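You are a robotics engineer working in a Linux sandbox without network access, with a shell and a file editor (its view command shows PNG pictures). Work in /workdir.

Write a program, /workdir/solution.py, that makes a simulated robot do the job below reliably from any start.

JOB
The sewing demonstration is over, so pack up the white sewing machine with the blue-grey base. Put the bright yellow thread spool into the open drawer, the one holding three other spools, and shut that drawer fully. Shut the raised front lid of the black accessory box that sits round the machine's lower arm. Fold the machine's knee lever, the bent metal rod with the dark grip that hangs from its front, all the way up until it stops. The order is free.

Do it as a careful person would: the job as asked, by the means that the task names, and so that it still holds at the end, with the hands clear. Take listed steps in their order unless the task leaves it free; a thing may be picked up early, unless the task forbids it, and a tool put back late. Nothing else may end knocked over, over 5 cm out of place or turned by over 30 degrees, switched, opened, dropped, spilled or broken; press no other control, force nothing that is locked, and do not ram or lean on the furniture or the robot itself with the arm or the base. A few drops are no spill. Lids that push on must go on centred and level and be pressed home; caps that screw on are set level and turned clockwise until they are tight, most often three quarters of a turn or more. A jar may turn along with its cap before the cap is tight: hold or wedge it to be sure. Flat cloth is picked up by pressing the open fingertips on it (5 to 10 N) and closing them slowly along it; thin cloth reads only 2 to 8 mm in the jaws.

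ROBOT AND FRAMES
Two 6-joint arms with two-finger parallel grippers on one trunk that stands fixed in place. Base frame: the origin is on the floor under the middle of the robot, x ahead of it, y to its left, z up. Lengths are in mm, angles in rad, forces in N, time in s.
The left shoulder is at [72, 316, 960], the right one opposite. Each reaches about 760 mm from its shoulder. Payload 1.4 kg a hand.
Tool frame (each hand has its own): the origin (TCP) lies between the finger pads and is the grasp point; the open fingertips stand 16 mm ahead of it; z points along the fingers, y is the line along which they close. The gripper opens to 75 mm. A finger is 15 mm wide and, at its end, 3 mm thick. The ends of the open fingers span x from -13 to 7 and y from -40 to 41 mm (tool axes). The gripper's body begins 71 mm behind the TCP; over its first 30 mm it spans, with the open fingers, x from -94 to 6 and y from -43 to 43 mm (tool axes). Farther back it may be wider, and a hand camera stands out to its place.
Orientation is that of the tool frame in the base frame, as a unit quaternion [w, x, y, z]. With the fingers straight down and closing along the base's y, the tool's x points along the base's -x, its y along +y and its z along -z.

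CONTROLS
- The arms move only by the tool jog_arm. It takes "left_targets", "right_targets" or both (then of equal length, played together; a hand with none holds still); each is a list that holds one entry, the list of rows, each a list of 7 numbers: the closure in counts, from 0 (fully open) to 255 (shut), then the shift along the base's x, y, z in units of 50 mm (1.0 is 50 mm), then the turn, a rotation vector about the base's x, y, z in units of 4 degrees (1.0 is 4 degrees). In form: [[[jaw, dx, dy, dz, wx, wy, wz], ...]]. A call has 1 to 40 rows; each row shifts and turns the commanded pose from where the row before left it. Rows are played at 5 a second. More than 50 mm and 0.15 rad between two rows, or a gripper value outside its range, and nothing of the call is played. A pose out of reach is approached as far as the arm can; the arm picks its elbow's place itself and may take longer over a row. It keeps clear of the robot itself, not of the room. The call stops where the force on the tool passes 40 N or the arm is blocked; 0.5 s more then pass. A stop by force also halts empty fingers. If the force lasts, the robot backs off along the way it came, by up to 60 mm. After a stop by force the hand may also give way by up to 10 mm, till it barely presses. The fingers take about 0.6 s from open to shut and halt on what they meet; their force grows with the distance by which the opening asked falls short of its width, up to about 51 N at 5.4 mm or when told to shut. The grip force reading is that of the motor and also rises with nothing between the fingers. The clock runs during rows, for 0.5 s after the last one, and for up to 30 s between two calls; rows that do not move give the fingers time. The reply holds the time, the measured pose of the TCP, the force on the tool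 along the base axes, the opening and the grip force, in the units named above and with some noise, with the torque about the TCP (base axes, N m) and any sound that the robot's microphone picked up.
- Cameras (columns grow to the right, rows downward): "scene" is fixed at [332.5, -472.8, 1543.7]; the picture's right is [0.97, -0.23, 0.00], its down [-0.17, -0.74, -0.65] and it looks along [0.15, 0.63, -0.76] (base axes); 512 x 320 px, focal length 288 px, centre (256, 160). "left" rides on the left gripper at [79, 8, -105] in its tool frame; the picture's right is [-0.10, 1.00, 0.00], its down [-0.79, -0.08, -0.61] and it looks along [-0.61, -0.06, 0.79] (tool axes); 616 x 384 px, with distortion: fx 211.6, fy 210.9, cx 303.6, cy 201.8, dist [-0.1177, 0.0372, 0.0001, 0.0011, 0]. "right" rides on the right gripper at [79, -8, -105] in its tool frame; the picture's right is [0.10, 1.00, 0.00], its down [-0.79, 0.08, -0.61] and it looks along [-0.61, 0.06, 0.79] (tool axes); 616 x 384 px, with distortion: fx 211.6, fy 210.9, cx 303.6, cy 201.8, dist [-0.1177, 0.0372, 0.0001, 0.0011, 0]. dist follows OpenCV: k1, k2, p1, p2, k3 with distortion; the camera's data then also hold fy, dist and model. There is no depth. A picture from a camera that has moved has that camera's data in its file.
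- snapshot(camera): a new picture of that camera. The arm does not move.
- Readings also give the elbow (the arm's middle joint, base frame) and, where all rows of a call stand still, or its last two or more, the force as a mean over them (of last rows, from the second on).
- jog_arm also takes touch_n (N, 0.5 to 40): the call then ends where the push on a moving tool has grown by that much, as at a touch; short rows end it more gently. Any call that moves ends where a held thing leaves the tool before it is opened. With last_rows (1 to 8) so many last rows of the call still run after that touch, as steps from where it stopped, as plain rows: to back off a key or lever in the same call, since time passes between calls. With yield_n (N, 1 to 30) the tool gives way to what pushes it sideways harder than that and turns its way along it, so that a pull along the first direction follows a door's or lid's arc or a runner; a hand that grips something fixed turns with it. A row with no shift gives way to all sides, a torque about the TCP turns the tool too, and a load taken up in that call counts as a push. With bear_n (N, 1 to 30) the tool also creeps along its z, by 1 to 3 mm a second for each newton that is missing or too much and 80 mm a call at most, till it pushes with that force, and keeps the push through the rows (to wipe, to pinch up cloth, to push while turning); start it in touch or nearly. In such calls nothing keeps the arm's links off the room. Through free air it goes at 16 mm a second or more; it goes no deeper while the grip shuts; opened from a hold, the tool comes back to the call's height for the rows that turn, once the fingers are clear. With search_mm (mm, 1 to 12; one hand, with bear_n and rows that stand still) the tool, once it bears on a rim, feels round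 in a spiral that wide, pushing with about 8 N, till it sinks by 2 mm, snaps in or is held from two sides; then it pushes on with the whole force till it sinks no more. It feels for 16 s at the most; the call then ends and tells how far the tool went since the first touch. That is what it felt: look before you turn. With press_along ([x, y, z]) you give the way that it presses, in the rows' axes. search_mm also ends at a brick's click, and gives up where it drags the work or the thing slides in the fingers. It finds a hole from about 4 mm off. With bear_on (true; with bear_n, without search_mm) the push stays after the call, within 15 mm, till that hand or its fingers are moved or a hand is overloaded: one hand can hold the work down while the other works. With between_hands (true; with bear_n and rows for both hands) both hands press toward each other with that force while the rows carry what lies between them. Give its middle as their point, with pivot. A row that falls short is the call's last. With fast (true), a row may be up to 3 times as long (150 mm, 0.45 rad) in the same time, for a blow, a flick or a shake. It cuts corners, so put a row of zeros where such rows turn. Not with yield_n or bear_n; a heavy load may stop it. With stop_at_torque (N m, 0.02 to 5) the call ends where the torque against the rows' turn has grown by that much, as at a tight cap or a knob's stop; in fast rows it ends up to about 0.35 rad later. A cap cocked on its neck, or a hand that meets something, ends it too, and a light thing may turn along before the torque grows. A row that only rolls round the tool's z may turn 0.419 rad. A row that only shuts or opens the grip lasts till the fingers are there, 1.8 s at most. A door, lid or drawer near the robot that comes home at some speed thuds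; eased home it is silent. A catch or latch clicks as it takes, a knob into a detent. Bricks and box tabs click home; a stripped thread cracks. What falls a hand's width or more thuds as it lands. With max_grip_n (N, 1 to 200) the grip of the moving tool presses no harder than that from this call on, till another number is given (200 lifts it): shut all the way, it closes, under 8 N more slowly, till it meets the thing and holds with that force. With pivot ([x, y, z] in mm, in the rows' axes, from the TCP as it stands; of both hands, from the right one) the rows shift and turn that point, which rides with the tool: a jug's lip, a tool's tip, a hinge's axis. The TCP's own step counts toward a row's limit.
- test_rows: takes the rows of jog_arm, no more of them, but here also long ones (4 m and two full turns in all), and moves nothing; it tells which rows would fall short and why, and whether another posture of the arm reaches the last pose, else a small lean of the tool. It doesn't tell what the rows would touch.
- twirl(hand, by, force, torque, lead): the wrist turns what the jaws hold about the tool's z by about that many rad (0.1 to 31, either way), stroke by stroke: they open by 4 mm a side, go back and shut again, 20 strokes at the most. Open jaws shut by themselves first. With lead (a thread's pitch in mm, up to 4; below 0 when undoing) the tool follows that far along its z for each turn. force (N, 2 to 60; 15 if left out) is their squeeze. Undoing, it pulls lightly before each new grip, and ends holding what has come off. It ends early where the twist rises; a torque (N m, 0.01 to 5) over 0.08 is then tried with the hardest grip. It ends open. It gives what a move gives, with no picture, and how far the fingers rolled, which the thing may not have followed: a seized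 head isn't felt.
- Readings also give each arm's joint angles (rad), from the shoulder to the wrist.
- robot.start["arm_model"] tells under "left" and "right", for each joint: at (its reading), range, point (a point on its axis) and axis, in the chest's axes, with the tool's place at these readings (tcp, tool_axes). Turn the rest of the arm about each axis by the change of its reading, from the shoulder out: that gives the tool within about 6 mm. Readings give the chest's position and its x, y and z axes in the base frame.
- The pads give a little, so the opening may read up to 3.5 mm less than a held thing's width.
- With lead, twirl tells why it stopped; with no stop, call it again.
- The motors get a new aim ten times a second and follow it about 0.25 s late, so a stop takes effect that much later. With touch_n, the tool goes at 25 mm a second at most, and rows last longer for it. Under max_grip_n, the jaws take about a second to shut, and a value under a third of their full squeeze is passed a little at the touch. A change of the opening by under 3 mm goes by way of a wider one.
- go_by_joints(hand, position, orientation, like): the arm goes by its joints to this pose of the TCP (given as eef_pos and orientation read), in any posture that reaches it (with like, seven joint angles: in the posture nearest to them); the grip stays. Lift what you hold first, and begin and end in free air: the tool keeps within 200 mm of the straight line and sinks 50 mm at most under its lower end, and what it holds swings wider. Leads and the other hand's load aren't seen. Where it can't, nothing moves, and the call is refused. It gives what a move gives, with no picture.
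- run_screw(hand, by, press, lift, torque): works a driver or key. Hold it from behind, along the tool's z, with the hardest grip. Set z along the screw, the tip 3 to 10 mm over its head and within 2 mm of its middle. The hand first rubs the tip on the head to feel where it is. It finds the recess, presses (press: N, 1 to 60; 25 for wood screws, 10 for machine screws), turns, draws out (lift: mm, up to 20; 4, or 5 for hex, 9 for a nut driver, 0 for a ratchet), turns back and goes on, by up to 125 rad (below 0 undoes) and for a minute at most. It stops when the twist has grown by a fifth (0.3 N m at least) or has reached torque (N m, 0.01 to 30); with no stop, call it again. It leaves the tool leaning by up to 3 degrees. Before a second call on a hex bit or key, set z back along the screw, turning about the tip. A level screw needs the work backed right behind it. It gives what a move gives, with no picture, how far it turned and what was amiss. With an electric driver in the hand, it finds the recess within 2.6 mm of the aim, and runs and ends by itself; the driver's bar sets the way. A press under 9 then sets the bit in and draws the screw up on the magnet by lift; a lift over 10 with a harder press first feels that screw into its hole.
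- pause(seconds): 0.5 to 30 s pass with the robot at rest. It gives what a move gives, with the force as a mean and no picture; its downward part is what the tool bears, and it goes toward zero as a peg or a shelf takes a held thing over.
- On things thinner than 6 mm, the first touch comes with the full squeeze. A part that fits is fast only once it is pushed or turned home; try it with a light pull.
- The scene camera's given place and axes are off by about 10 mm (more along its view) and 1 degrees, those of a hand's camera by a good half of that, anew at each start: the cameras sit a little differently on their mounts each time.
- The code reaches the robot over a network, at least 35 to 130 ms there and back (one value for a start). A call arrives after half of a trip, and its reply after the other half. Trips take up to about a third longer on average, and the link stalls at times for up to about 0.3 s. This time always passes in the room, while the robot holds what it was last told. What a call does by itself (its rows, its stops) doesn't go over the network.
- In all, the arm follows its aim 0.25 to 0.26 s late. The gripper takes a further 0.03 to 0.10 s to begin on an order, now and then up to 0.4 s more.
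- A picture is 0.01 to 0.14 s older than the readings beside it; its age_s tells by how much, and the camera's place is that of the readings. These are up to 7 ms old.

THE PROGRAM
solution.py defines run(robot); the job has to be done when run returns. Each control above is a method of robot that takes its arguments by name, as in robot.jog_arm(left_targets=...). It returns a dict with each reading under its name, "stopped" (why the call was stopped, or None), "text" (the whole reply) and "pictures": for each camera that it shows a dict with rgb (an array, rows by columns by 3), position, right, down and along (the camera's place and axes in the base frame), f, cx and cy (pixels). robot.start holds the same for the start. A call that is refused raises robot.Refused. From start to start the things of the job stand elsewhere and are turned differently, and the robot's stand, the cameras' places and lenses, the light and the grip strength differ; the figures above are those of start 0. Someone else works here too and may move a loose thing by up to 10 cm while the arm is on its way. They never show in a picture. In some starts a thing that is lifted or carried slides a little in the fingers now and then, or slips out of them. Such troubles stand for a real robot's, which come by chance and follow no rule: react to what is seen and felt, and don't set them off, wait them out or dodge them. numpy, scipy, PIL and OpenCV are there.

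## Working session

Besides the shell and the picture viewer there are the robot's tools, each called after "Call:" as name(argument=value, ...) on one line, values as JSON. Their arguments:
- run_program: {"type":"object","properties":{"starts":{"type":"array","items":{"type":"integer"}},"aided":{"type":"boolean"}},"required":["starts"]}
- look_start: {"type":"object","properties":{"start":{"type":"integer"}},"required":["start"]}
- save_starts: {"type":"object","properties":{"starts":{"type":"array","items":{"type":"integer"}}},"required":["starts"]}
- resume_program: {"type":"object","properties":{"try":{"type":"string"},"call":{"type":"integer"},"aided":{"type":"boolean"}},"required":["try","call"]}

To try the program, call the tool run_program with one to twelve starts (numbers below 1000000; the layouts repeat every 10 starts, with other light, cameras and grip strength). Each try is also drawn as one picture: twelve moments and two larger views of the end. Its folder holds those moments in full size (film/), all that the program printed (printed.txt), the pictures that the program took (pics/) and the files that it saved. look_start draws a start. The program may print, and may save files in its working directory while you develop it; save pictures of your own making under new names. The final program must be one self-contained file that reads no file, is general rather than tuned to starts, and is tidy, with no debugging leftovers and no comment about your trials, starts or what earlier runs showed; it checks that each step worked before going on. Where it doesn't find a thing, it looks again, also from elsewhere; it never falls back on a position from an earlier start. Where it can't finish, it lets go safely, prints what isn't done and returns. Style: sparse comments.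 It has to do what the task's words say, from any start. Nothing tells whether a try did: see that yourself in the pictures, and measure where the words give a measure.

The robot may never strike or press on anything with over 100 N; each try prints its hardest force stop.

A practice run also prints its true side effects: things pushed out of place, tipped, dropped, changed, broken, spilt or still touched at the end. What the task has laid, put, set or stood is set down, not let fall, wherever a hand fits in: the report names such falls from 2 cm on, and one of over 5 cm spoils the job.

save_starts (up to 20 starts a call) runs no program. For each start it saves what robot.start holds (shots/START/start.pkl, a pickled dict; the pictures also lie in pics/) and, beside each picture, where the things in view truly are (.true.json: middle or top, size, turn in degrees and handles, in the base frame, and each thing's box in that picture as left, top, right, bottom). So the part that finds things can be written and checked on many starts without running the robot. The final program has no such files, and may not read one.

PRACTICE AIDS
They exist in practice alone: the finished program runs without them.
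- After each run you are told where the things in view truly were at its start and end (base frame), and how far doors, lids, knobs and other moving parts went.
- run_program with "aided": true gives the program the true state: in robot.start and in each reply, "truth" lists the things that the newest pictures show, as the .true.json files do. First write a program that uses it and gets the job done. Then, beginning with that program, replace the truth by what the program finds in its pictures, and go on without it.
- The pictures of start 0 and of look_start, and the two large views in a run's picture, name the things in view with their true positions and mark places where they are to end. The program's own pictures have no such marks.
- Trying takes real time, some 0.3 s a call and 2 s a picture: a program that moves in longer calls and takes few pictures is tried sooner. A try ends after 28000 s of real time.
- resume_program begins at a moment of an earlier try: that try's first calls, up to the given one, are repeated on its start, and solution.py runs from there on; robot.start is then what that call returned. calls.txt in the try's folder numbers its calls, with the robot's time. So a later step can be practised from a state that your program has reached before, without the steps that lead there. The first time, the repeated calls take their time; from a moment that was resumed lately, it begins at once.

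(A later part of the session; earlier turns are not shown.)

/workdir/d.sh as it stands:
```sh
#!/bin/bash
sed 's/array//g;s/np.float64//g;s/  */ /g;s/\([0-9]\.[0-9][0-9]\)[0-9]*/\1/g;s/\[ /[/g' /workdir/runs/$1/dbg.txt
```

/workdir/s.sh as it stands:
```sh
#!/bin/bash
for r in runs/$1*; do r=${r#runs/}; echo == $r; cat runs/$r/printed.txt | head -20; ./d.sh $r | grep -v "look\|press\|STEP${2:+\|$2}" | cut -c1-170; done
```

```bash
cd /workdir && ./s.sh 012 "lid \|heard\|hand "
```

```text
== 012_start2
30 pull 0 23.21 [7.2 0.8 -1. ]
31 pull 23.21 2.35 [5.9 0.6 -0.4]
36 drawer shift -96.0 0.34 0.19
37 setting left [-49.5 21.4 25.6 56.3 -13.3 -0.1] 10.63 tilt 12.33
37 setting right [-50.7 19.2 24.4 56.9 -9.2 -0.1] 11.87 tilt 10.11
40 found [29.2 140.8 833.4] [0. 0. 1.] 7.34
40 grasp left [-13. 46.7 0. ] 11.39
40 grasp right [35.8 89.9 6. ] -101.75
40 grasp left [-12.8 46.9 0. ] 11.38
43 sight [26.5 142.1 834.4] [0. 0. 1.] -0.84
47 sight [25.7 142.2 834.1] [0. 0. 1.] -4.35
54 sight [27.5 140.8 833.4] [0. 0. 1.] -3.87
63 hold [-1.8 0.8 -4.7] 31.2 0.70 3.40 
63 setting left [-53.7 -48.2 -19.8 51.3 13.1 -0.2] 7.22 tilt 11.52
66 hold [-0.2 -2.6 3.9] 31.2 13.09 1.43 
68 lower [-102.5 -48.5 864. ] [0.2 0.6 -0. ] [1.6 -0.1 -1.5] 31.2
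73 lower [-94.7 -48.5 831.5] [1. 2.2 -1.4] [-1.9 1.3 -0.2] 31.2
78 lower [-87. -48.5 799. ] [0.4 -0.9 -0.1] [-1.9 1.9 0.7] 31.2
80 lower [-79.2 -48.5 766.5] [0.8 -0.4 1.3] [-5.1 3.2 1.6] 31.2
83 lower [-71.4 -48.5 734. ] [-0.4 -0.5 0.2] [-7.1 6. 2.4] 31.2
88 lower [-63.6 -48.5 701.5] [-0.2 3.3 -3. ] [-6.5 3.5 0. ] 31.2
93 lower [-55.9 -48.5 681. ] [-2.6 -2.1 -3. ] [2.8 -1.3 -0.7] 31.2
97 lower [-55.9 -48.5 668. ] [-0. -0.8 -0.6] [-1.7 1.6 -1. ] 31.2
100 left at [-53.7 -49. 660.4]
103 sight [-47.3 -47.8 658.2] [0. 0. 1.] 1.85
120 drawer gap 1.31
124 drawer shift 151.0 0.51 0.20
162 lever angle 0.75 0.23 0.12
169 rod 19.1
184 lever angle 74.0 0.22 0.20
187 lever angle 81.0 0.19 0.16
188 cpu 24.18
== 012_start3
26 pull 0 14.86 [4.9 0. -1.1]
27 pull 14.86 -1.00 [-0.2 4. -0.9]
32 drawer shift -105.0 0.43 0.15
33 setting left [-46.1 -36.8 -6. 53.1 -8.9 -0. ] 12.85 tilt 7.64
33 setting right [-57.9 15.4 21.8 54.2 -3.8 -0.1] 13.23 tilt 5.13
36 found [36.6 183.3 833.1] [0. 0. 1.] 3.36
36 grasp left [-45.6 35.1 0. ] 11.99
36 grasp right [-6. 77. 5.] 1.93
36 grasp left [-45.4 35. 0. ] 11.99
39 sight [36.8 182.4 834.2] [0. 0. 1.] 1.92
46 sight [36.6 182.7 834.2] [0. 0. 1.] -1.91
49 sight [37. 182.5 833.9] [0. 0. 1.] -2.91
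56 hold [-0.1 -0.1 -0.2] 31.1 3.29 1.16 
56 setting left [-80. 73. -94.6 34.8 1. -0.1] 13.85 tilt 0.96
59 hold [-6.7 0.2 1.1] 31.1 10.65 2.73 
64 lower [-91.3 73.6 867.5] [-1.4 1.2 -1.4] [3.4 -0.9 -0.7] 31.1
65 lower [-89.5 73.6 835. ] [-0.4 -0.2 0.2] [0.1 -0.5 2.2] 31.1
70 lower [-87.6 73.6 802.5] [-0.5 -1.1 0.2] [-0.9 0.5 -2.6] 31.1
71 lower [-85.7 73.6 770. ] [-0.7 -0.7 0.3] [0. 0.6 1.7] 31.1
72 lower [-83.8 73.6 737.5] [0.4 0.9 0.2] [-3.7 0.3 2.1] 31.1
75 lower [-82. 73.6 705. ] [-0.3 0.7 -0. ] [-2.5 0. 1.6] 31.1
77 lower [-80.1 73.6 684.5] [0. -0.8 -0.6] [-0.5 -0.8 2.6] 31.1
80 lower [-80.1 73.6 671.5] [-0.1 0.8 -0.1] [-0.9 -1. 0.5] 31.1
83 left at [-80.1 73.9 658.2]
86 sight [-82.2 73.7 657.6] [-0. 0. 1.] -2.86
109 drawer gap -5.25
113 drawer shift 152.0 0.55 0.14
135 lever angle 0.0 0.36 0.11
139 rod 7.4
154 FAILED the left arm was stopped on its way
157 FAILED no free way for the left arm
164 lever angle 80.0 0.30 0.13
169 rod 21.7
182 lever angle 78.25 0.35 0.14
183 cpu 35.30
== 012_start5
34 pull 0 27.01 [5.9 -0.4 0.2]
35 pull 27.01 1.76 [5.7 -1. 0.4]
40 drawer shift -91.0 0.37 0.19
41 setting left [-66. 110. -32.6 65.1 -10.4 -0.3] -10.00 tilt 17.43
41 setting right [-63.9 38.6 48. 56.3 -5.7 -0.1] 11.80 tilt 7.73
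44 found [33.4 231.3 833.5] [0. 0. 1.] 1.19
44 grasp left [-23.3 70.7 0. ] 8.04
44 grasp right [25. 77.6 0. ] 3.87
44 grasp right [23.8 77.9 0. ] 3.90
47 sight [32.5 230.5 832.5] [0. 0. 1.] -4.26
54 sight [33.2 228.6 833.5] [0. 0. 1.] -4.22
61 sight [32.6 226.7 832.7] [0. 0. 1.] -3.87
70 hold [1.7 -0. 1.5] 31.8 0.94 1.96 
70 setting right [-62.4 46.1 52.4 55.1 -4.3 -0.2] 1.72 tilt 21.81
73 hold [18.6 0.7 8.1] 31.8 14.91 12.76 SLID
73 setting right [-62.6 55.2 60.6 33.9 -23.1 -0.1] -9.52 tilt 64.22
73 setting right [21. -74.7 -3. 95. 0.2 -0.1] 13.96 tilt 0.24
76 hold [4.9 -4.7 0.6] 31.8 24.15 5.03 SLID
76 setting right [-60.5 50.8 51.4 31.5 -25. -0.1] -8.99 tilt 71.68
76 setting right [21. -76.9 -22.7 95. 0.4 -0.3] 13.22 tilt 5.17
79 hold [1.5 5.7 1.6] 31.8 12.76 10.06 SLID
83 lower [5.7 -72.5 851.3] [-0.5 0.3 -1. ] [-0.8 -0.5 1.6] 31.8
85 lower [10.9 -72.5 843.3] [-0.4 0.7 0.8] [-4.4 -1. 1.5] 31.8
90 lower [10.9 -72.5 830.3] [0.6 -0.6 1.8] [-5.4 -0.6 4.6] 31.8
93 left at [23.5 -78.8 829.5]
93 FAILED no free way for the right arm
97 setting left [-66. 110. -54. 70.4 7.8 -0. ] -9.91 tilt 21.47
97 setting right [-60.9 30. 39.8 56.5 -4.5 -0.2] 11.38 tilt 7.45
97 grasp left [-42. 90.7 6. ] -407.19
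97 grasp right [3.7 51.8 0. ] 11.11
97 grasp right [3.6 51.8 0. ] 11.11
100 sight [27.6 -75. 830.9] [0.1 0. 1. ] -0.69
104 sight [27.7 -75.3 833.1] [0.1 0. 1. ] -4.01
111 sight [28.5 -76.4 832.4] [0.1 0. 1. ] -4.52
117 hold [-4.2 -3.1 -1.7] 31.5 7.32 6.99 SLID
117 setting right [-56.4 25.5 33.7 55.4 -6.7 -0. ] 9.56 tilt 6.54
120 hold [-0.5 -0.1 -0.5] 31.5 3.83 0.72 
123 lower [-58. 25.1 863.8] [-0.3 -0.8 -1. ] [1.3 0.2 -2.4] 31.5
124 lower [-58. 25.1 831.3] [-0.2 1.2 0.4] [0.4 -0.7 1.4] 31.5
128 lower [-58. 25.1 798.8] [-0.2 -0.3 -1.3] [-0.8 -0.2 -1.1] 31.5
130 lower [-57.9 25.1 766.3] [0.4 0.8 -0.5] [0.6 -0.1 1. ] 31.5
132 lower [-57.9 25.1 733.8] [-0.3 0.5 -1.2] [-0.7 -0.6 1.5] 31.5
136 lower [-57.9 25.1 701.3] [0.5 -0.5 -0.6] [-0.3 -0.4 -1.3] 31.5
141 lower [-57.9 25.1 680.8] [-0.9 -1.6 -1.2] [0.3 0.6 -0.7] 31.5
143 lower [-57.9 25.1 667.8] [0.7 -0.1 -0.1] [-5.9 0.6 3.8] 31.5
146 left at [-55.7 25.4 659.7]
149 sight [-51.9 22.8 660.1] [-0.1 -0. 1. ] 1.59
163 drawer gap 0.40
167 drawer shift 151.0 0.49 0.20
192 lever angle 0.25 0.30 0.12
197 rod 20.1
213 lever angle 79.75 0.37 0.12
214 cpu 37.06
```

```bash
cd /workdir && ls && wc -l src/*.py && cat mk.sh s.sh d.sh && cat src/a_geom.py
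```

```text
d.sh
dev
mk.sh
pics
runs
s.sh
shots
solution.py
src
start0
tab.py
v
  306 src/a_geom.py
  393 src/b_vision.py
  407 src/c_arm.py
  467 src/d_job.py
 1573 total
#!/bin/bash
cd /workdir; cat src/?_*.py "$@" dev/logger.py > solution.py
#!/bin/bash
for r in runs/$1*; do r=${r#runs/}; echo == $r; cat runs/$r/printed.txt | head -20; ./d.sh $r | grep -v "look\|press\|STEP${2:+\|$2}" | cut -c1-170; done
#!/bin/bash
sed 's/array//g;s/np.float64//g;s/  */ /g;s/\([0-9]\.[0-9][0-9]\)[0-9]*/\1/g;s/\[ /[/g' /workdir/runs/$1/dbg.txt
"""Pack up the sewing machine: stow the spool, shut drawer and lid, fold the knee lever.

Planning is done in the bench frame (x into the bench, y to its left, z up, origin under
the middle of the open drawer). Edges of the bench and of the fingers in the pictures give
that frame, the arms' joint errors and the cameras' mounts.
"""
from contextlib import suppress
from functools import partial
from itertools import combinations, product

import cv2
import numpy as np
from scipy.optimize import least_squares
from scipy.spatial.transform import Rotation

X, Y, Z = np.eye(3)
HANDS = ("left", "right")
POSE_WEIGHTS = np.array([100, 100, 100, 1, 1, 1])     # turn and shift, both as mm


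class Failed(Exception):
    """A step did not work."""


# ---------------------------------------------------------------- poses (4 x 4 matrices)

def turn(vector):
    vector = np.asarray(vector, float)
    matrices = Rotation.from_rotvec(vector.reshape(-1, 3)).as_matrix()
    return matrices.reshape(vector.shape + (3,))


def about(axis, angle):
    return turn(np.asarray(angle, float)[..., None] * axis)


def pose(rotation=np.eye(3), place=np.zeros(3)):
    place = np.asarray(place, float)
    out = np.zeros(np.broadcast_shapes(rotation.shape[:-2], place.shape[:-1]) + (4, 4))
    out[..., :3, :3], out[..., :3, 3], out[..., 3, 3] = rotation, place, 1
    return out


def carry(frame, points):
    return points @ np.swapaxes(frame[..., :3, :3], -1, -2) + frame[..., None, :3, 3]


def nudge(frame, step):
    return frame @ pose(turn(step[..., :3]), step[..., 3:])


def between(first, second):
    change = np.linalg.inv(first) @ second
    return np.r_[Rotation.from_matrix(change[:3, :3]).as_rotvec(), change[:3, 3]]


def attitude(heading, lean, roll=0):
    """Tool axes from degrees: fingers lean from straight down toward the heading."""
    return (about(Z, np.radians(heading)) @ about(Y, np.radians(180 - np.asarray(lean)))
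            @ about(Z, np.radians(roll)))


def backed(tools, distances):
    """Tool poses drawn back along their fingers by each of the distances."""
    return tools[..., None, :, :] @ pose(place=-np.outer(distances, Z))


def moved(frame, way, distances):
    return pose(place=np.multiply.outer(distances, way)) @ frame


def unit(vectors):
    return vectors / np.maximum(np.linalg.norm(vectors, axis=-1, keepdims=True), 1e-9)


def grid(*axes):
    return np.array(list(product(*axes)), float).T


def along(corners, spacing):
    """Points on a polyline."""
    corners = np.asarray(corners, float)
    parts = [np.linspace(a, b, int(np.linalg.norm(b - a) / spacing) + 1, endpoint=False)
             for a, b in zip(corners, corners[1:])]
    return np.vstack(parts + [corners[-1:]])


def slopes(function, steps):
    """Jacobian at zero by forward differences."""
    base = function(np.zeros(len(steps)))
    return np.stack([(function(row) - base) / row.sum() for row in np.diag(steps)], -1)


def search(score, low, high, rng, count=300, rounds=6):
    """Evolutionary search for the parameters with the best score."""
    low, high = np.asarray(low, float), np.asarray(high, float)
    crowd = rng.uniform(low, high, (3 * count, len(low)))
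    values = score(crowd)
    for _ in range(rounds):
        order = np.argsort(-values)[:max(count // 10, 8)]
        crowd, values = crowd[order], values[order]
        a, b, c = (rng.choice(crowd, count) for _ in range(3))
        fresh = a + rng.uniform(0, 0.8, (count, 1)) * (b - c)
        fresh += rng.normal(size=fresh.shape) * (high - low) * rng.uniform(0, 0.3, (count, 1)) ** 2
        fresh = np.clip(fresh, low, high)
        crowd, values = np.vstack([crowd, fresh]), np.r_[values, score(fresh)]
    return crowd[values.argmax()], values.max()


# ---------------------------------------------------------------- the bench

TABLE_TOP, MAT_TOP, DRAWER_FLOOR = 800, 808, 634
DRAWER_FACE, DRAWER_RIM = -146, 752
DRAWER_OUT, DRAWER_ROOMY, DRAWER_SHUT = -120, -105, 150     # from where it is found
LID_HINGE, LID_SPAN, LID_RAISED, LID_TOP = np.array([65, 0, 858]), (-60, 100), 100, 865
LEVER_PIVOT, LEVER_RADIUS, LEVER_FOLDED = np.array([73, -203, 851]), 5, 80
LEVER_BENDS = np.array([(0, 0, 0), (-110, 0, 0), (-145, 0, -5), (-179, 0, -29),
                        (-192, 0, -89), (-193, 0, -151), (-186, 0, -218), (-180, 0, -300)])
SPOOL_PROFILE = [(17.5, -25), (14.9, 25)]
SPOOL = np.array([(r * np.cos(a), r * np.sin(a), z) for r, z in SPOOL_PROFILE
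                  for a in np.linspace(0, 2 * np.pi, 20, endpoint=False)])
THREAD = np.vstack([SPOOL[:20] + share * (SPOOL[20:] - SPOOL[:20]) for share in np.linspace(0.05, 0.95, 9)])

# Boxes: x from, x to, y from, y to, z from, z to.
MAT = (1, 289, -348, 252, TABLE_TOP, MAT_TOP)
MAT_FRINGE = (-2, 8, -348, 252, TABLE_TOP, 817)
MACHINE_BASE = (63, 230, -255, 97, MAT_TOP, 828)
TABLE = (-19, 600, -1500, 318, 775, TABLE_TOP)
FURNITURE = [
    MAT,
    TABLE,
    (-560, -19, -1500, -305, 776, TABLE_TOP),   # side table
    (-520, -19, -1500, -335, 0, 776),
    (4, 600, -1500, 271, 752, 775),             # apron
    (4, 600, 172, 271, 0, 752),
    (4, 600, -1500, -172, 600, 752),
    (35, 600, 318, 385, 770, 798),              # ledge
    (-47, 600, 410, 2000, 795, 830),            # left table
    (-15, 600, 440, 2000, 0, 795),
]
MACHINE = [
    MACHINE_BASE,
    (105, 185, -125, 95, 828, 889),             # lower arm
    (85, 205, -237, -125, 828, 890),            # pillar
    (92, 200, -232, -125, 890, 1010),
    (92, 200, -262, 85, 1010, 1095),            # upper arm
    (100, 190, 0, 85, 970, 1010),               # head
    (125, 165, 40, 75, 889, 970),               # needle
    (76, 100, -172, -78, 1015, 1110),           # stitch controls
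]
SPOOL_ZONE = (-5, 63, -348, 252, MAT_TOP, 860)
ACCESSORY_BOX = (66, 215, -62, 104, 828, 860)
CLUTTER = [
    (85, 360, 300, 415, 798, 842),              # glasses, sockets
    (-6, 134, 478, 1000, 830, 940),             # cartons
    (140, 600, 430, 2000, 830, 880),
    (215, 600, 480, 2000, 830, 1120),           # old machines
    (40, 400, 170, 355, 1140, 1500),            # lamps
    (190, 400, -160, 30, 1150, 1500),
    (180, 400, -560, -370, TABLE_TOP, 1500),
    (400, 600, -1500, 2000, TABLE_TOP, 2000),   # shelves
]
DRAWER_FRONT = [(DRAWER_FACE, -128, -169, 169, 622, DRAWER_RIM), (-168, -146, -42, 42, 708, 742)]
DRAWER_TRAY = [(-128, 220, 147, 158, 622, 721), (-128, 220, -158, -147, 622, 721),
               (-128, -117, -147, 147, 622, 721), (-128, 220, -147, 147, 622, DRAWER_FLOOR)]
DRAWER_CONTENTS = [(-72, -28, 50, 128, 634, 701), (-108, -95, -93, 75, 634, 641),
                   (-37, -3, -8, 26, 634, 678), (-26, 6, -59, -27, 634, 678),
                   (-16, 16, -111, -79, 634, 678)]

# Edges: from, to, way to the brighter side, side that they are seen from.
FIXED_EDGES = [
    ((1, -340, 800.4), (1, 245, 800.4), -X, Z),
    ((8, 252, 800), (282, 252, 800), Y, Y), ((8, 253, 807), (282, 253, 807), Y, -Y),
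    ((8, -348, 800), (282, -348, 800), -Y, -Y), ((8, -348, 806), (282, -348, 806), -Y, Y),
    ((289, -340, 807), (289, 245, 807), X, Z),
    ((-19, -295, 775), (-19, 310, 775), Z, -X),
    ((-15, 318, 800), (30, 318, 800), -Y, Z),
    ((-19, 318, 778), (-19, 318, 798), -Y, -Y),
    ((-400, -306, 798), (-30, -306, 798), -Y, Z),
    ((3, 271, 450), (3, 271, 760), -Y, -Y),
    ((67, -55, 827.5), (67, 75, 827.5), -Z, -X),
    ((67, -59, 832), (67, -59, 854), -Y, Y),
]
DRAWER_EDGES = [
    ((-128.5, -162, 752), (-128.5, 162, 752), -X, Z),
    ((-146, -162, 628), (-146, 162, 628), Z, -X),
    ((-146, 168, 632), (-146, 168, 745), -Y, -Y), ((-146, -167, 632), (-146, -167, 745), Y, Y),
    ((-120, 157, 721), (-10, 157, 721), -Y, -Y), ((-120, -157, 721), (-10, -157, 721), Y, Y),
]


def slid(boxes, shift):
    return [(b[0] + shift, b[1] + shift, *b[2:]) for b in boxes]


def lever_points(angle, points=LEVER_BENDS):
    return LEVER_PIVOT + np.asarray(points) @ about(Y, np.radians(angle)).T


def lid_points(angles, radii, lifts):
    """Points at a radius from the lid's hinge, lifted off its plane."""
    local = np.stack(np.broadcast_arrays(radii, 0, lifts), -1)
    return LID_HINGE + (about(Y, -np.radians(angles)) @ local[..., None])[..., 0]


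def box_distance(points, boxes):
    """Signed distance from each point to the nearest box."""
    x, y, z = np.moveaxis(points, -1, 0).astype(np.float32, order="C")
    nearest = np.full(x.shape, np.inf, np.float32)
    for x0, x1, y0, y1, z0, z1 in np.float32(boxes):
        a, b, c = np.maximum(x0 - x, x - x1), np.maximum(y0 - y, y - y1), np.maximum(z0 - z, z - z1)
        outside = np.sqrt(np.maximum(a, 0) ** 2 + np.maximum(b, 0) ** 2 + np.maximum(c, 0) ** 2)
        nearest = np.minimum(nearest, outside + np.minimum(np.maximum(np.maximum(a, b), c), 0))
    return nearest


def hidden(points, eye, boxes):
    boxes = np.asarray(boxes, float)
    ray = (eye - points + 1e-6)[:, None]
    low = (boxes[:, 0::2] + 2.5 - points[:, None]) / ray
    high = (boxes[:, 1::2] - 2.5 - points[:, None]) / ray
    enter, leave = np.minimum(low, high).max(-1), np.maximum(low, high).min(-1)
    return ((enter < leave) & (leave > 0) & (enter < 1)).any(1)


def edge_marks(edges, eye, shift=0):
    """Rows of a point on an edge, one beside it on the edge and one on the bright side."""
    marks = []
    for start, end, bright, facing in edges:
        points = along([start, end], 9) + shift * X
        points = points[unit(eye - points) @ facing > 0.05]
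        marks.append(np.stack([points, points + unit(np.subtract(end, start)), points + bright], 1))
    return np.vstack(marks)


# ---------------------------------------------------------------- the arms' build

FULL_OPENING, FINGERTIP = 75, 16
SHOULDER, UPPER_ARM, FOREARM = np.array([20, 0, 41]), 264 * Z, np.array([245, 0, 60])
WRIST, WRIST_TO_TCP = -74 * Z, np.array([44, 0, 166.3])
SAG = np.radians([0, 0.05, 0.07, 0.3, 0, 0])    # per N m
TRUNK = [(-200, 135, -420, 420, 820, 925), (-200, 168, -420, 420, 780, 855),
         (-200, 110, -110, 110, 0, 820), (-200, 40, -60, 60, 925, 2000)]
PALM, PALM_RADII = np.array([(-40, 0, -65), (-5, 0, -15)]), np.array([80, 50])

# Hull of one shut finger, and the outline of the open right hand that its camera sees.
FINGER = np.vstack([
    along([(7, 24, -70), (7, 23, -51), (7, 7, -12), (7, 2, 16), (-7, 2, 16), (-46, 9, -31),
           (-64, 20, -50), (-94, 24, -55), (-94, 24, -70), (7, 24, -70)], 9),
    along([(7, 23, -51), (-94, 24, -55), (-94, 0, -55)], 14)])
FINGER_OUTLINE = [
    [(-47.6, -39.9, -26.7), (-7.4, -37.1, 13.2), (6.6, -37.4, 15.6)],
    [(6.6, -39.6, 15.6), (6.6, -44.5, -12.2), (6.5, -60.1, -49.6), (4.2, -62, -68.9),
     (-25.2, -62.5, -68.5)],
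    [(7.3, -24.8, -64), (7, -2.3, -63.9), (6.3, -2.6, -72.1)],
    [(-25.1, 61.1, -62.4), (8, 60.9, -62.6), (8, 60.6, -54.4), (7.3, 44, -12.3), (7.5, 39, 15.6)],
    [(7.4, 37.4, 15.6), (-6, 37.1, 14.1), (-43.1, 36.7, -41.2)],
]


def finger_points(opening):
    one = FINGER + opening / 2 * Y
    return [one, one * [1, -1, 1]]


def body_points():
    ring = np.array([(6, 43, 0), (-94, 43, 0), (-94, -43, 0), (6, -43, 0), (6, 43, 0)])
    palm = along([(6, 0, -64), (-94, 0, -64)], 14)
    return np.vstack([palm] + [along(ring + z * Z, 22)[1:] for z in (-71, -86, -101)])


def forward(q):
    """Tool pose and the places of shoulder, elbow and both wrist joints, from the arm's foot."""
    a, b, c, d, e, f = np.moveaxis(q, -1, 0)
    swing = about(Z, a)
    hand = swing @ about(Y, b + c + d - np.pi)
    links = [swing @ SHOULDER, swing @ about(Y, b) @ UPPER_ARM,
             swing @ about(Y, b + c - np.pi / 2) @ FOREARM, hand @ WRIST]
    joints = np.cumsum(np.stack(links, -2), -2)
    axes = hand @ about(X, np.pi / 2 - e) @ about(Z, -f) * [-1, 1, -1]
    return pose(axes, joints[..., 3, :] + axes @ WRIST_TO_TCP), joints


def inverse(tool):
    """Joint angles for tool poses, and the reach that is left over (below 0: too far)."""
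    wrist = tool[..., :3, 3] - tool[..., :3, :3] @ WRIST_TO_TCP
    a = np.arctan2(wrist[..., 1], wrist[..., 0])
    m = about(Z, -a) @ tool[..., :3, :3] * [-1, 1, -1]
    pitch = np.arctan2(m[..., 0, 2], m[..., 2, 2])
    out = np.hypot(wrist[..., 0], wrist[..., 1]) - SHOULDER[0] - WRIST[2] * np.sin(pitch)
    up = wrist[..., 2] - SHOULDER[2] - WRIST[2] * np.cos(pitch)
    upper, fore = UPPER_ARM[2], np.linalg.norm(FOREARM)
    cosine = (out ** 2 + up ** 2 - upper ** 2 - fore ** 2) / (2 * upper * fore)
    bend = np.arccos(np.clip(cosine, -1, 0.992))
    b = np.arctan2(out, up) - np.arctan2(fore * np.sin(bend), upper + fore * np.cos(bend))
    c = bend + np.arctan2(FOREARM[2], FOREARM[0])
    e = np.pi / 2 + np.arcsin(np.clip(m[..., 1, 2], -1, 1))
    f = -np.arctan2(m[..., 1, 0], m[..., 1, 1])
    return np.stack([a, b, c, pitch + np.pi - b - c, e, f], -1), upper + fore - np.hypot(out, up)


def sag(q):
    tool, joints = forward(q)
    out = np.vstack([joints[:3], tool[:3, 3]]) @ about(Z, q[0])[:, 0]
    weights = np.array([0, 12, 14, 5])
    return SAG * np.r_[0, [weights[i:] @ (out[i:] - out[i]) / 1000 for i in range(3)], 0, 0]
```

```bash
cd /workdir && cat src/c_arm.py
```

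```text
# ---------------------------------------------------------------- room, arms and planning

# Camera place, the point that it looks at and its roll, for the left hand.
CALIBRATION_VIEWS = [((-300, 170, 1060), (-20, 0, 770), 0), ((-200, 30, 1100), (-20, -60, 770), 35),
                     ((-330, 40, 960), (-20, 40, 740), -25), ((-170, 90, 1020), (-30, 30, 740), 0)]


class Room:
    """What is known of the parts that move."""

    def __init__(self):
        self.drawer = 0.0       # pushed in by so much; None while that is unsure
        self.lid = LID_RAISED
        self.lever = 0.0
        self.spool = None

    def marks(self, eye):
        marks = edge_marks(FIXED_EDGES, eye)
        if self.drawer is None:
            return marks
        return np.vstack([marks, edge_marks(DRAWER_EDGES, eye, self.drawer)])

    def drawer_boxes(self):
        if self.drawer is None:
            return [(-168 + DRAWER_OUT, 4, -169, 169, 622, DRAWER_RIM)]
        return slid(DRAWER_FRONT + DRAWER_TRAY + DRAWER_CONTENTS, self.drawer)

    def lid_boxes(self):
        return [(46, 70, *LID_SPAN, 856, 896)] if self.lid > 45 else []

    def opaque(self):
        return FURNITURE + MACHINE + [ACCESSORY_BOX] + self.lid_boxes() + self.drawer_boxes()

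    def surfaces(self):
        """What the spool may rest on."""
        return [MAT, (-19, 250, -450, 400, 775, TABLE_TOP), (-300, -19, -500, -305, 776, TABLE_TOP),
                slid(DRAWER_TRAY, self.drawer or 0)[-1]]

    def boxes(self, spool=True):
        boxes = self.opaque() + CLUTTER
        if spool and self.spool is not None:
            points = carry(self.spool, SPOOL)
            boxes.append(np.stack([points.min(0), points.max(0)], 1).ravel())
        return boxes


def rod_distance(points, angle):
    """Distance to the knee lever; the angle may differ from one set of points to the next."""
    local = (points - LEVER_PIVOT) @ about(Y, np.radians(angle))
    nearest = np.full(local.shape[:-1], 99.0)
    close = abs(local[..., 1]) < 110
    local = local[close]
    gaps = []
    for start, end in zip(LEVER_BENDS, LEVER_BENDS[1:]):
        share = np.clip((local - start) @ (end - start) / ((end - start) ** 2).sum(), 0, 1)
        gaps.append(np.linalg.norm(local - start - share[:, None] * (end - start), axis=-1))
    gaps[-1] = gaps[-1] - 7
    nearest[close] = np.min(gaps, 0) - LEVER_RADIUS
    return nearest


def given_pose(data):
    axes = np.transpose([data["right"], data["down"], data["along"]])
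    return pose(Rotation.from_matrix(axes).as_matrix(), data["position"])


class Arm:
    """Drives one arm along joint paths, leading its joints by what their friction holds back."""

    REAL_JOINTS = [0, 1, 3, 4, 5, 6]
    FRICTION = np.radians([0.27, 0.47, 0.5, 0.55, 0.42, 0.35])

    def __init__(self, robot, hand):
        self.robot, self.hand = robot, hand
        model = robot.start["arm_model"][hand]
        mirror = np.sign(model["axis"][0][2])
        self.signs = np.array([mirror, 1, 1, 1, mirror, mirror])
        self.foot = pose(place=np.add(model["point"][0], robot.start["chest position"]))
        self.limits = np.sort([self.convert(end) for end in np.transpose(model["range"])], 0)
        self.limits += [[0.03, 0.03, 0.32, 0.03, 0.03, 0.03], [-0.03] * 6]
        self.take(robot.start)
        self.command = self.read_pose()
        self.mount = np.linalg.inv(self.command) @ given_pose(robot.start["pictures"][hand])
        self.aim = self.joints.copy()
        self.slack = np.zeros(6)    # how far the aim leans on each joint's friction
        self.jaws = FULL_OPENING
        self.load = None        # the held spool's pose in the tool frame
        self.adrift = True      # the commanded pose is only roughly known

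    def convert(self, readings):
        middle = np.array([0, 0, 0, 0, np.pi / 2, 0])
        return (np.asarray(readings)[self.REAL_JOINTS] - middle) * self.signs + middle

    def take(self, reply):
        self.reply = reply
        self.joints = self.convert(reply[self.hand + "_joint angles"])
        self.opening = reply[self.hand + "_gripper_width"]
        self.force = np.array(reply.get(self.hand + "_mean force", reply[self.hand + "_wrist_force"]))

    def read_pose(self):
        axes = Rotation.from_quat(np.roll(self.reply[self.hand + "_orientation"], -1)).as_matrix()
        return pose(axes, self.reply[self.hand + "_eef_pos"])

    def play(self, aims, stride, rest=1, **options):
        """Command the joint aims in turn, at most stride mm a row. False if it was stopped."""
        aims = np.vstack([self.aim, np.clip(aims, *self.limits)])
        fine = np.vstack([np.linspace(a, b, 12) for a, b in zip(aims, aims[1:])])
        tools = forward(fine)[0]
        spin = Rotation.from_matrix(tools[1:, :3, :3] @ tools[:-1, :3, :3].swapaxes(1, 2)).magnitude()
        shift = np.linalg.norm(np.diff(tools[:, :3, 3], axis=0), axis=1)
        bend = abs(np.diff(fine, axis=0)).max(1)
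        way = np.r_[0, np.cumsum(np.max([shift, 280 * spin, 240 * bend], 0) + 1e-6)]
        stops = np.linspace(0, way[-1], int(way[-1] / stride) + 2)[1:]
        if stride > 12 and len(stops) > 1:
            stops = np.r_[stops[:-1], way[-1] - stops[0] * np.array([0.45, 0.15, 0])]
        steps = np.transpose([np.interp(stops, way, column) for column in fine.T])
        steps = np.vstack([steps] + [steps[-1]] * rest)
        closure = float(np.clip(255 * (1 - self.jaws / FULL_OPENING), 0, 255))
        for part in np.split(steps, range(40, len(steps), 40)):
            targets = np.vstack([[self.command], self.foot @ forward(part)[0]])
            spin = Rotation.from_matrix(targets[1:, :3, :3] @ targets[:-1, :3, :3].swapaxes(1, 2))
            rows = np.c_[np.diff(targets[:, :3, 3], axis=0) / 50, spin.as_rotvec(degrees=True) / 4]
            rows = [[closure, *row] for row in rows.round(6).tolist()]
            self.take(self.robot.jog_arm(**{self.hand + "_targets": [rows]}, **options))
            for change in np.diff(np.vstack([self.aim, part]), axis=0):
                self.slack = np.clip(self.slack + change, -self.FRICTION, self.FRICTION)
            self.command, self.aim = targets[-1], part[-1]
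            if self.reply["stopped"] or "out of reach" in self.reply["text"]:
                short = np.linalg.norm(between(self.command, self.read_pose()) * POSE_WEIGHTS)
                self.command, self.aim, self.adrift = self.read_pose(), self.joints.copy(), True
                if self.reply["stopped"] or short > 12:
                    return False
        return True

    def anchor(self):
        """Make the commanded pose known again by commanding it outright."""
        orientation = np.roll(Rotation.from_matrix(self.command[:3, :3]).as_quat(), 1)
        try:
            self.take(self.robot.go_by_joints(
                hand=self.hand, position=self.command[:3, 3].tolist(), orientation=orientation.tolist(),
                like=list(self.reply[self.hand + "_joint angles"])))
            self.adrift = bool(self.reply["stopped"])
        except self.robot.Refused:
            pass

    def follow(self, path, stride):
        """Follow joint readings; each joint is led in the way that it moves."""
        moves = np.diff(np.vstack([self.joints, path]), axis=0)
        lead = self.FRICTION * np.clip(moves / np.radians(0.15), -1, 1)
        return self.play(np.hstack([path - 0.8 * moves + lead, path + lead]).reshape(-1, 6), stride)

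    def settle(self, goal, tolerance=1.5):
        """Close in on the goal, leaving out joint errors that hardly move the tool."""
        def miss(change):
            return between(forward(goal)[0], forward(goal + change)[0]) * POSE_WEIGHTS

        motion = slopes(miss, [1e-4] * 6)
        telling = np.linalg.solve(motion.T @ motion + 12 ** 2 * np.eye(6), motion.T @ motion)
        for _ in range(4):
            if np.linalg.norm(miss(self.joints - goal)) < tolerance:
                break
            error = telling @ (goal - self.joints)
            way = np.sign(error) * (abs(error) > np.radians(0.08))
            self.play([self.aim + way * (abs(error) + np.maximum(0.5 * self.FRICTION - way * self.slack, 0))], 8)

    def come_to_rest(self):
        for _ in range(4):
            before = self.joints
            self.take(self.robot.pause(seconds=0.6))
            if abs(self.joints - before).max() < 0.003:
                break

    def grip(self, opening, **options):
        self.jaws = opening
        self.play([self.aim], 8, rest=5, **options)


class Rig:
    """Both arms and the cameras, worked in the bench frame."""

    def __init__(self, robot):
        self.robot = robot
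        self.rng = np.random.default_rng(0)
        self.arms = {hand: Arm(robot, hand) for hand in HANDS}
        self.room = Room()
        self.calibration = None
        self.calibrated = set()
        self.engaged = "right"

    def joints(self, hand):
        return self.calibration.true_joints(hand, self.arms[hand].joints)

    def tool(self, hand, q=None):
        return self.calibration.foot(hand) @ forward(self.joints(hand) if q is None else q)[0]

    def solve(self, hand, tools):
        """Joints for tool poses, and by how many mm each pose is beyond the arm."""
        q, spare = inverse(np.linalg.inv(self.calibration.foot(hand)) @ tools)
        low, high = self.arms[hand].limits + self.calibration.part(hand + " joints")
        beyond = np.maximum(np.maximum(low - q, q - high) + 0.02, 0).sum(-1)
        return q, np.maximum(2 - spare, 0) + 150 * beyond

    def heading(self, hand, place):
        way = np.asarray(place) - self.calibration.foot(hand)[:3, 3]
        return np.degrees(np.arctan2(way[..., 1], way[..., 0]))

    def balls(self, hand, q):
        """Centres and radii of balls that cover the arm, the gripper's motor and the camera."""
        foot = self.calibration.foot(hand)
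        tool, joints = forward(q)
        shoulder, elbow, wrist, knuckle = np.moveaxis(joints, -2, 0)
        ahead = np.cross(about(Z, q[..., 0]) @ Y, unit(wrist - knuckle))
        arm = [knuckle, knuckle + 50 * ahead, wrist, (shoulder + elbow) / 2]
        arm += [wrist + share * (elbow - wrist) for share in (0.25, 0.5, 0.75, 1)]
        camera = self.arms[hand].mount[:3, 3] + [6, 0, -8]
        on_tool = np.vstack([(-44, 0, -115), (-44, 0, -140), np.linspace(camera, (-10, 0, -120), 8)])
        centres = np.concatenate([np.stack(arm, -2), carry(tool, on_tool)], -2)
        return carry(foot, centres), np.array([40, 45, 45, 55, 55, 55, 55, 60, 45, 35, 19] + [7] * 7)

    def shape(self, hand, q, opening, load=None):
        parts = finger_points(opening) + [body_points()]
        if load is not None:
            parts.append(carry(load, SPOOL))
        skin = carry(self.tool(hand, q), np.vstack(parts))
        centres, radii = self.balls(hand, q)
        return np.concatenate([skin, centres], -2), np.r_[np.zeros(skin.shape[-2]), radii]

    def clearance(self, hand, q, opening, boxes, load=None, lever=None):
        points, radii = self.shape(hand, q, opening, load)
        lever = self.room.lever if lever is None else lever
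        gap = np.minimum(box_distance(points, boxes), rod_distance(points, lever))
        centres, sizes = points[..., radii > 0, :], radii[radii > 0]
        centres = np.concatenate([centres, carry(self.tool(hand, q), PALM)], -2)
        sizes = np.r_[sizes, PALM_RADII]
        other = HANDS[hand == "left"]
        others, other_sizes = self.balls(other, self.joints(other))
        others, other_sizes = np.vstack([others, carry(self.tool(other), PALM)]), np.r_[other_sizes, PALM_RADII]
        apart = np.linalg.norm(centres[..., None, :] - others, axis=-1) - other_sizes - 15
        own = box_distance(carry(np.linalg.inv(self.calibration.base()), centres), TRUNK)
        return np.minimum((gap - radii).min(-1), (np.minimum(apart.min(-1), own) - sizes).min(-1))

    def merit(self, hand, tools, opening, boxes, enough, **options):
        """Clearance of tool poses, up to what is enough, less charges for straining the reach."""
        q, beyond = self.solve(hand, tools)
        value = np.zeros(beyond.shape)
        near = beyond < 25
        if near.any():
            value[near] = np.minimum(self.clearance(hand, q[near], opening, boxes, **options), enough)
        return value - 3 * beyond - 8 * np.maximum(0.6 - q[..., 2], 0)

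    def drive(self, hand, path, stride, settle=False):
        arm = self.arms[hand]
        path = np.array([2 * q - self.calibration.true_joints(hand, q) for q in path])
        if not arm.follow(path, stride):
            raise Failed(f"the {hand} arm was stopped on its way")
        if settle:
            arm.settle(path[-1])

    def line(self, hand, goal, stride=10, settle=True):
        start = self.tool(hand)
        step = between(start, goal)
        shares = np.linspace(0, 1, int(np.linalg.norm(step * [200, 200, 200, 1, 1, 1]) / 15) + 2)[1:]
        self.drive(hand, self.solve(hand, nudge(start, shares[:, None] * step))[0], stride, settle)

    def travel(self, hand, goal, stride=32, cost=None, settle=False):
        """Go to a tool pose through free air, by two points on the way where that is needed."""
        arm = self.arms[hand]
        if arm.adrift:
            arm.anchor()
        start, end = self.joints(hand), self.solve(hand, goal)[0]
        boxes, opening = self.room.boxes(), max(arm.opening, arm.jaws)

        def routes(detours, count):
            knots = np.linspace(start, end, 4) + np.pad(detours.reshape(-1, 2, 6), ((0, 0), (1, 1), (0, 0)))
            blend = np.maximum(1 - abs(np.linspace(0, 3, 3 * count + 1)[:, None] - np.arange(4)), 0)
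            return blend @ knots

        def gaps(q):
            return self.clearance(hand, q, opening, boxes, arm.load)

        def score(detours):
            q = routes(detours, 6)
            beyond = np.maximum(np.maximum(arm.limits[0] - q, q - arm.limits[1]) + 0.05, 0).sum((1, 2))
            value = -(np.maximum(30 - gaps(q), 0) ** 3).mean(1) / 100 - 300 * beyond
            value -= 10 * np.linalg.norm(np.diff(q, axis=1), axis=2).sum(1)
            return value - (cost(self.tool(hand, q)).mean(1) if cost else 0)

        detour = np.zeros(12)
        direct = gaps(routes(detour, 20))[0]
        ends = min(direct[0], direct[-1])
        if cost or direct.min() < min(25, ends - 1):
            for width in (0.25, 0.5, 0.9):
                detour, _ = search(score, [-width] * 12, [width] * 12, self.rng, 50, 9)
                if gaps(routes(detour, 20)).min() > min(8, ends - 3):
                    break
            else:
                raise Failed(f"no free way for the {hand} arm")
        self.drive(hand, routes(detour, 1)[0, 1:], stride, settle)

    def park(self, hand):
        outward = np.sign(self.arms[hand].foot[1, 3])
        q = np.array([[outward * swing, -0.35, 1.75, 1.3, np.pi / 2, 0] for swing in (0.5, 0.3, 0.1, 0.8)])
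        gap = self.clearance(hand, q, FULL_OPENING, self.room.boxes())
        goal = q[np.minimum(gap, 50).argmax()]
        if abs(goal - self.joints(hand)).max() > 0.1:
            self.travel(hand, self.tool(hand, goal))

    def park_both(self):
        for hand in HANDS:
            self.park(hand)

    def snapshot(self, name):
        arm = self.arms.get(name)
        if arm:
            arm.come_to_rest()
        data = self.robot.snapshot(camera=name)["pictures"][name]
        return Picture(name, data, arm.joints, arm.opening) if arm else Picture(name, data)

    def look(self, name):
        picture = self.snapshot(name)
        picture.share = self.calibration.fit_bench(picture, self.room, self.rng)
        return picture

    def viewpoint(self, hand, eye, target, roll=0):
        """A tool pose that puts the camera near the eye with the target clear of the fingers."""
        def tools(p):
            way = np.asarray(target) - p[:, :3]
            lean = np.degrees(np.arctan2(np.hypot(way[:, 0], way[:, 1]), -way[:, 2])) - p[:, 3]
            axes = attitude(np.degrees(np.arctan2(way[:, 1], way[:, 0])), lean)
            axes = turn(unit(way) * np.radians(roll)) @ axes
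            return pose(axes, p[:, :3] - axes @ self.arms[hand].mount[:3, 3])

        def score(p):
            return (self.merit(hand, tools(p), FULL_OPENING, self.room.boxes(), 45)
                    - 0.1 * np.linalg.norm(p[:, :3] - eye, axis=1) - 0.3 * abs(p[:, 3] - 20))

        best, value = search(score, [*np.subtract(eye, 250), 10], [*np.add(eye, 250), 30], self.rng, 100, 8)
        return tools(best[None])[0], value

    def find_bench(self, picture):
        arm = self.arms.get(picture.name)
        mounts = {hand: arm.mount for hand, arm in self.arms.items()}
        mounts["scene"] = given_pose(self.robot.start["pictures"]["scene"])
        feet = {hand: arm.foot for hand, arm in self.arms.items()}
        camera = arm.foot @ forward(picture.joints)[0] @ arm.mount if arm else mounts["scene"]
        options = [Calibration(guess, feet, mounts) for guess in bench_guesses(picture, camera, self.rng)]
        shares = [option.fit_bench(picture, self.room, self.rng) for option in options]
        if max(shares) >= GOOD_SHARE:
            self.calibration = options[int(np.argmax(shares))]

    def locate(self):
        """Find the bench with any camera, raising the hands for other views if need be."""
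        for lift in (0, 0.25, 0.25):
            for arm in self.arms.values() if lift else ():
                arm.follow(arm.joints - [[0, lift, 0, 0, 0, 0]], 20)
            for name in ("scene", *HANDS):
                self.find_bench(self.snapshot(name))
                if self.calibration:
                    return
        raise Failed("the sewing bench is nowhere to be seen")

    def view(self, hand, eye, target, roll=0):
        self.travel(hand, self.viewpoint(hand, eye, target, roll)[0])

    def engage(self, hand):
        """Clear the other arm away; at first use, calibrate this one on views of the bench."""
        self.park(HANDS[hand == "left"])
        self.engaged = hand
        if hand in self.calibrated:
            return
        self.arms[hand].jaws = FULL_OPENING
        side = np.array([1, 1 if hand == "left" else -1, 1])
        for shift in (0, 40, -40):
            pictures = []
            for eye, target, roll in CALIBRATION_VIEWS:
                self.view(hand, side * eye + shift * Y, side * target, side[1] * roll)
                pictures.append(self.snapshot(hand))
            self.calibration.fit_fingers(pictures, self.rng)
            shares = [self.calibration.fit_bench(picture, self.room, self.rng) for picture in pictures]
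            if np.median(shares) >= GOOD_SHARE:
                self.calibrated.add(hand)
                return
        raise Failed(f"the {hand} camera does not find the bench")

    def back_off(self, hand, distance=70):
        """Draw the hand away in a straight line, by the freest of a few ways."""
        arm, tool = self.arms[hand], self.tool(hand)
        ways = unit(np.array([-tool[:3, 2], Z, -X, Z - tool[:3, 2], Z - X]))
        paths = moved(tool, ways, np.linspace(10, distance, 6))
        values = self.merit(hand, paths, arm.opening, self.room.boxes(), 80, load=arm.load)
        self.line(hand, paths[-1, (values.mean(0) + 4 * values.min(0)).argmax()], 12, settle=False)

    def press(self, hand, path, patience):
        """Push on by the path's steps until the hand stalls or the force rises; False if neither."""
        arm = self.arms[hand]
        places, before = [self.tool(hand)[:3, 3]], arm.force
        steps, ways = np.diff(self.solve(hand, path)[0], axis=0), unit(np.diff(path[:, :3, 3], axis=0))
        for step, way in zip(steps, ways):
            if not arm.play([arm.aim + step], 1.1, rest=2):
                return True
            places.append(self.tool(hand)[:3, 3])
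            push = way @ self.calibration.base()[:3, :3] @ (before - arm.force)
            dbg("press", places[-1], push)  #DEV
            if push > 11 or len(places) > patience and (places[-1] - places[-1 - patience]) @ way < 1.5:
                return True
        return False
```

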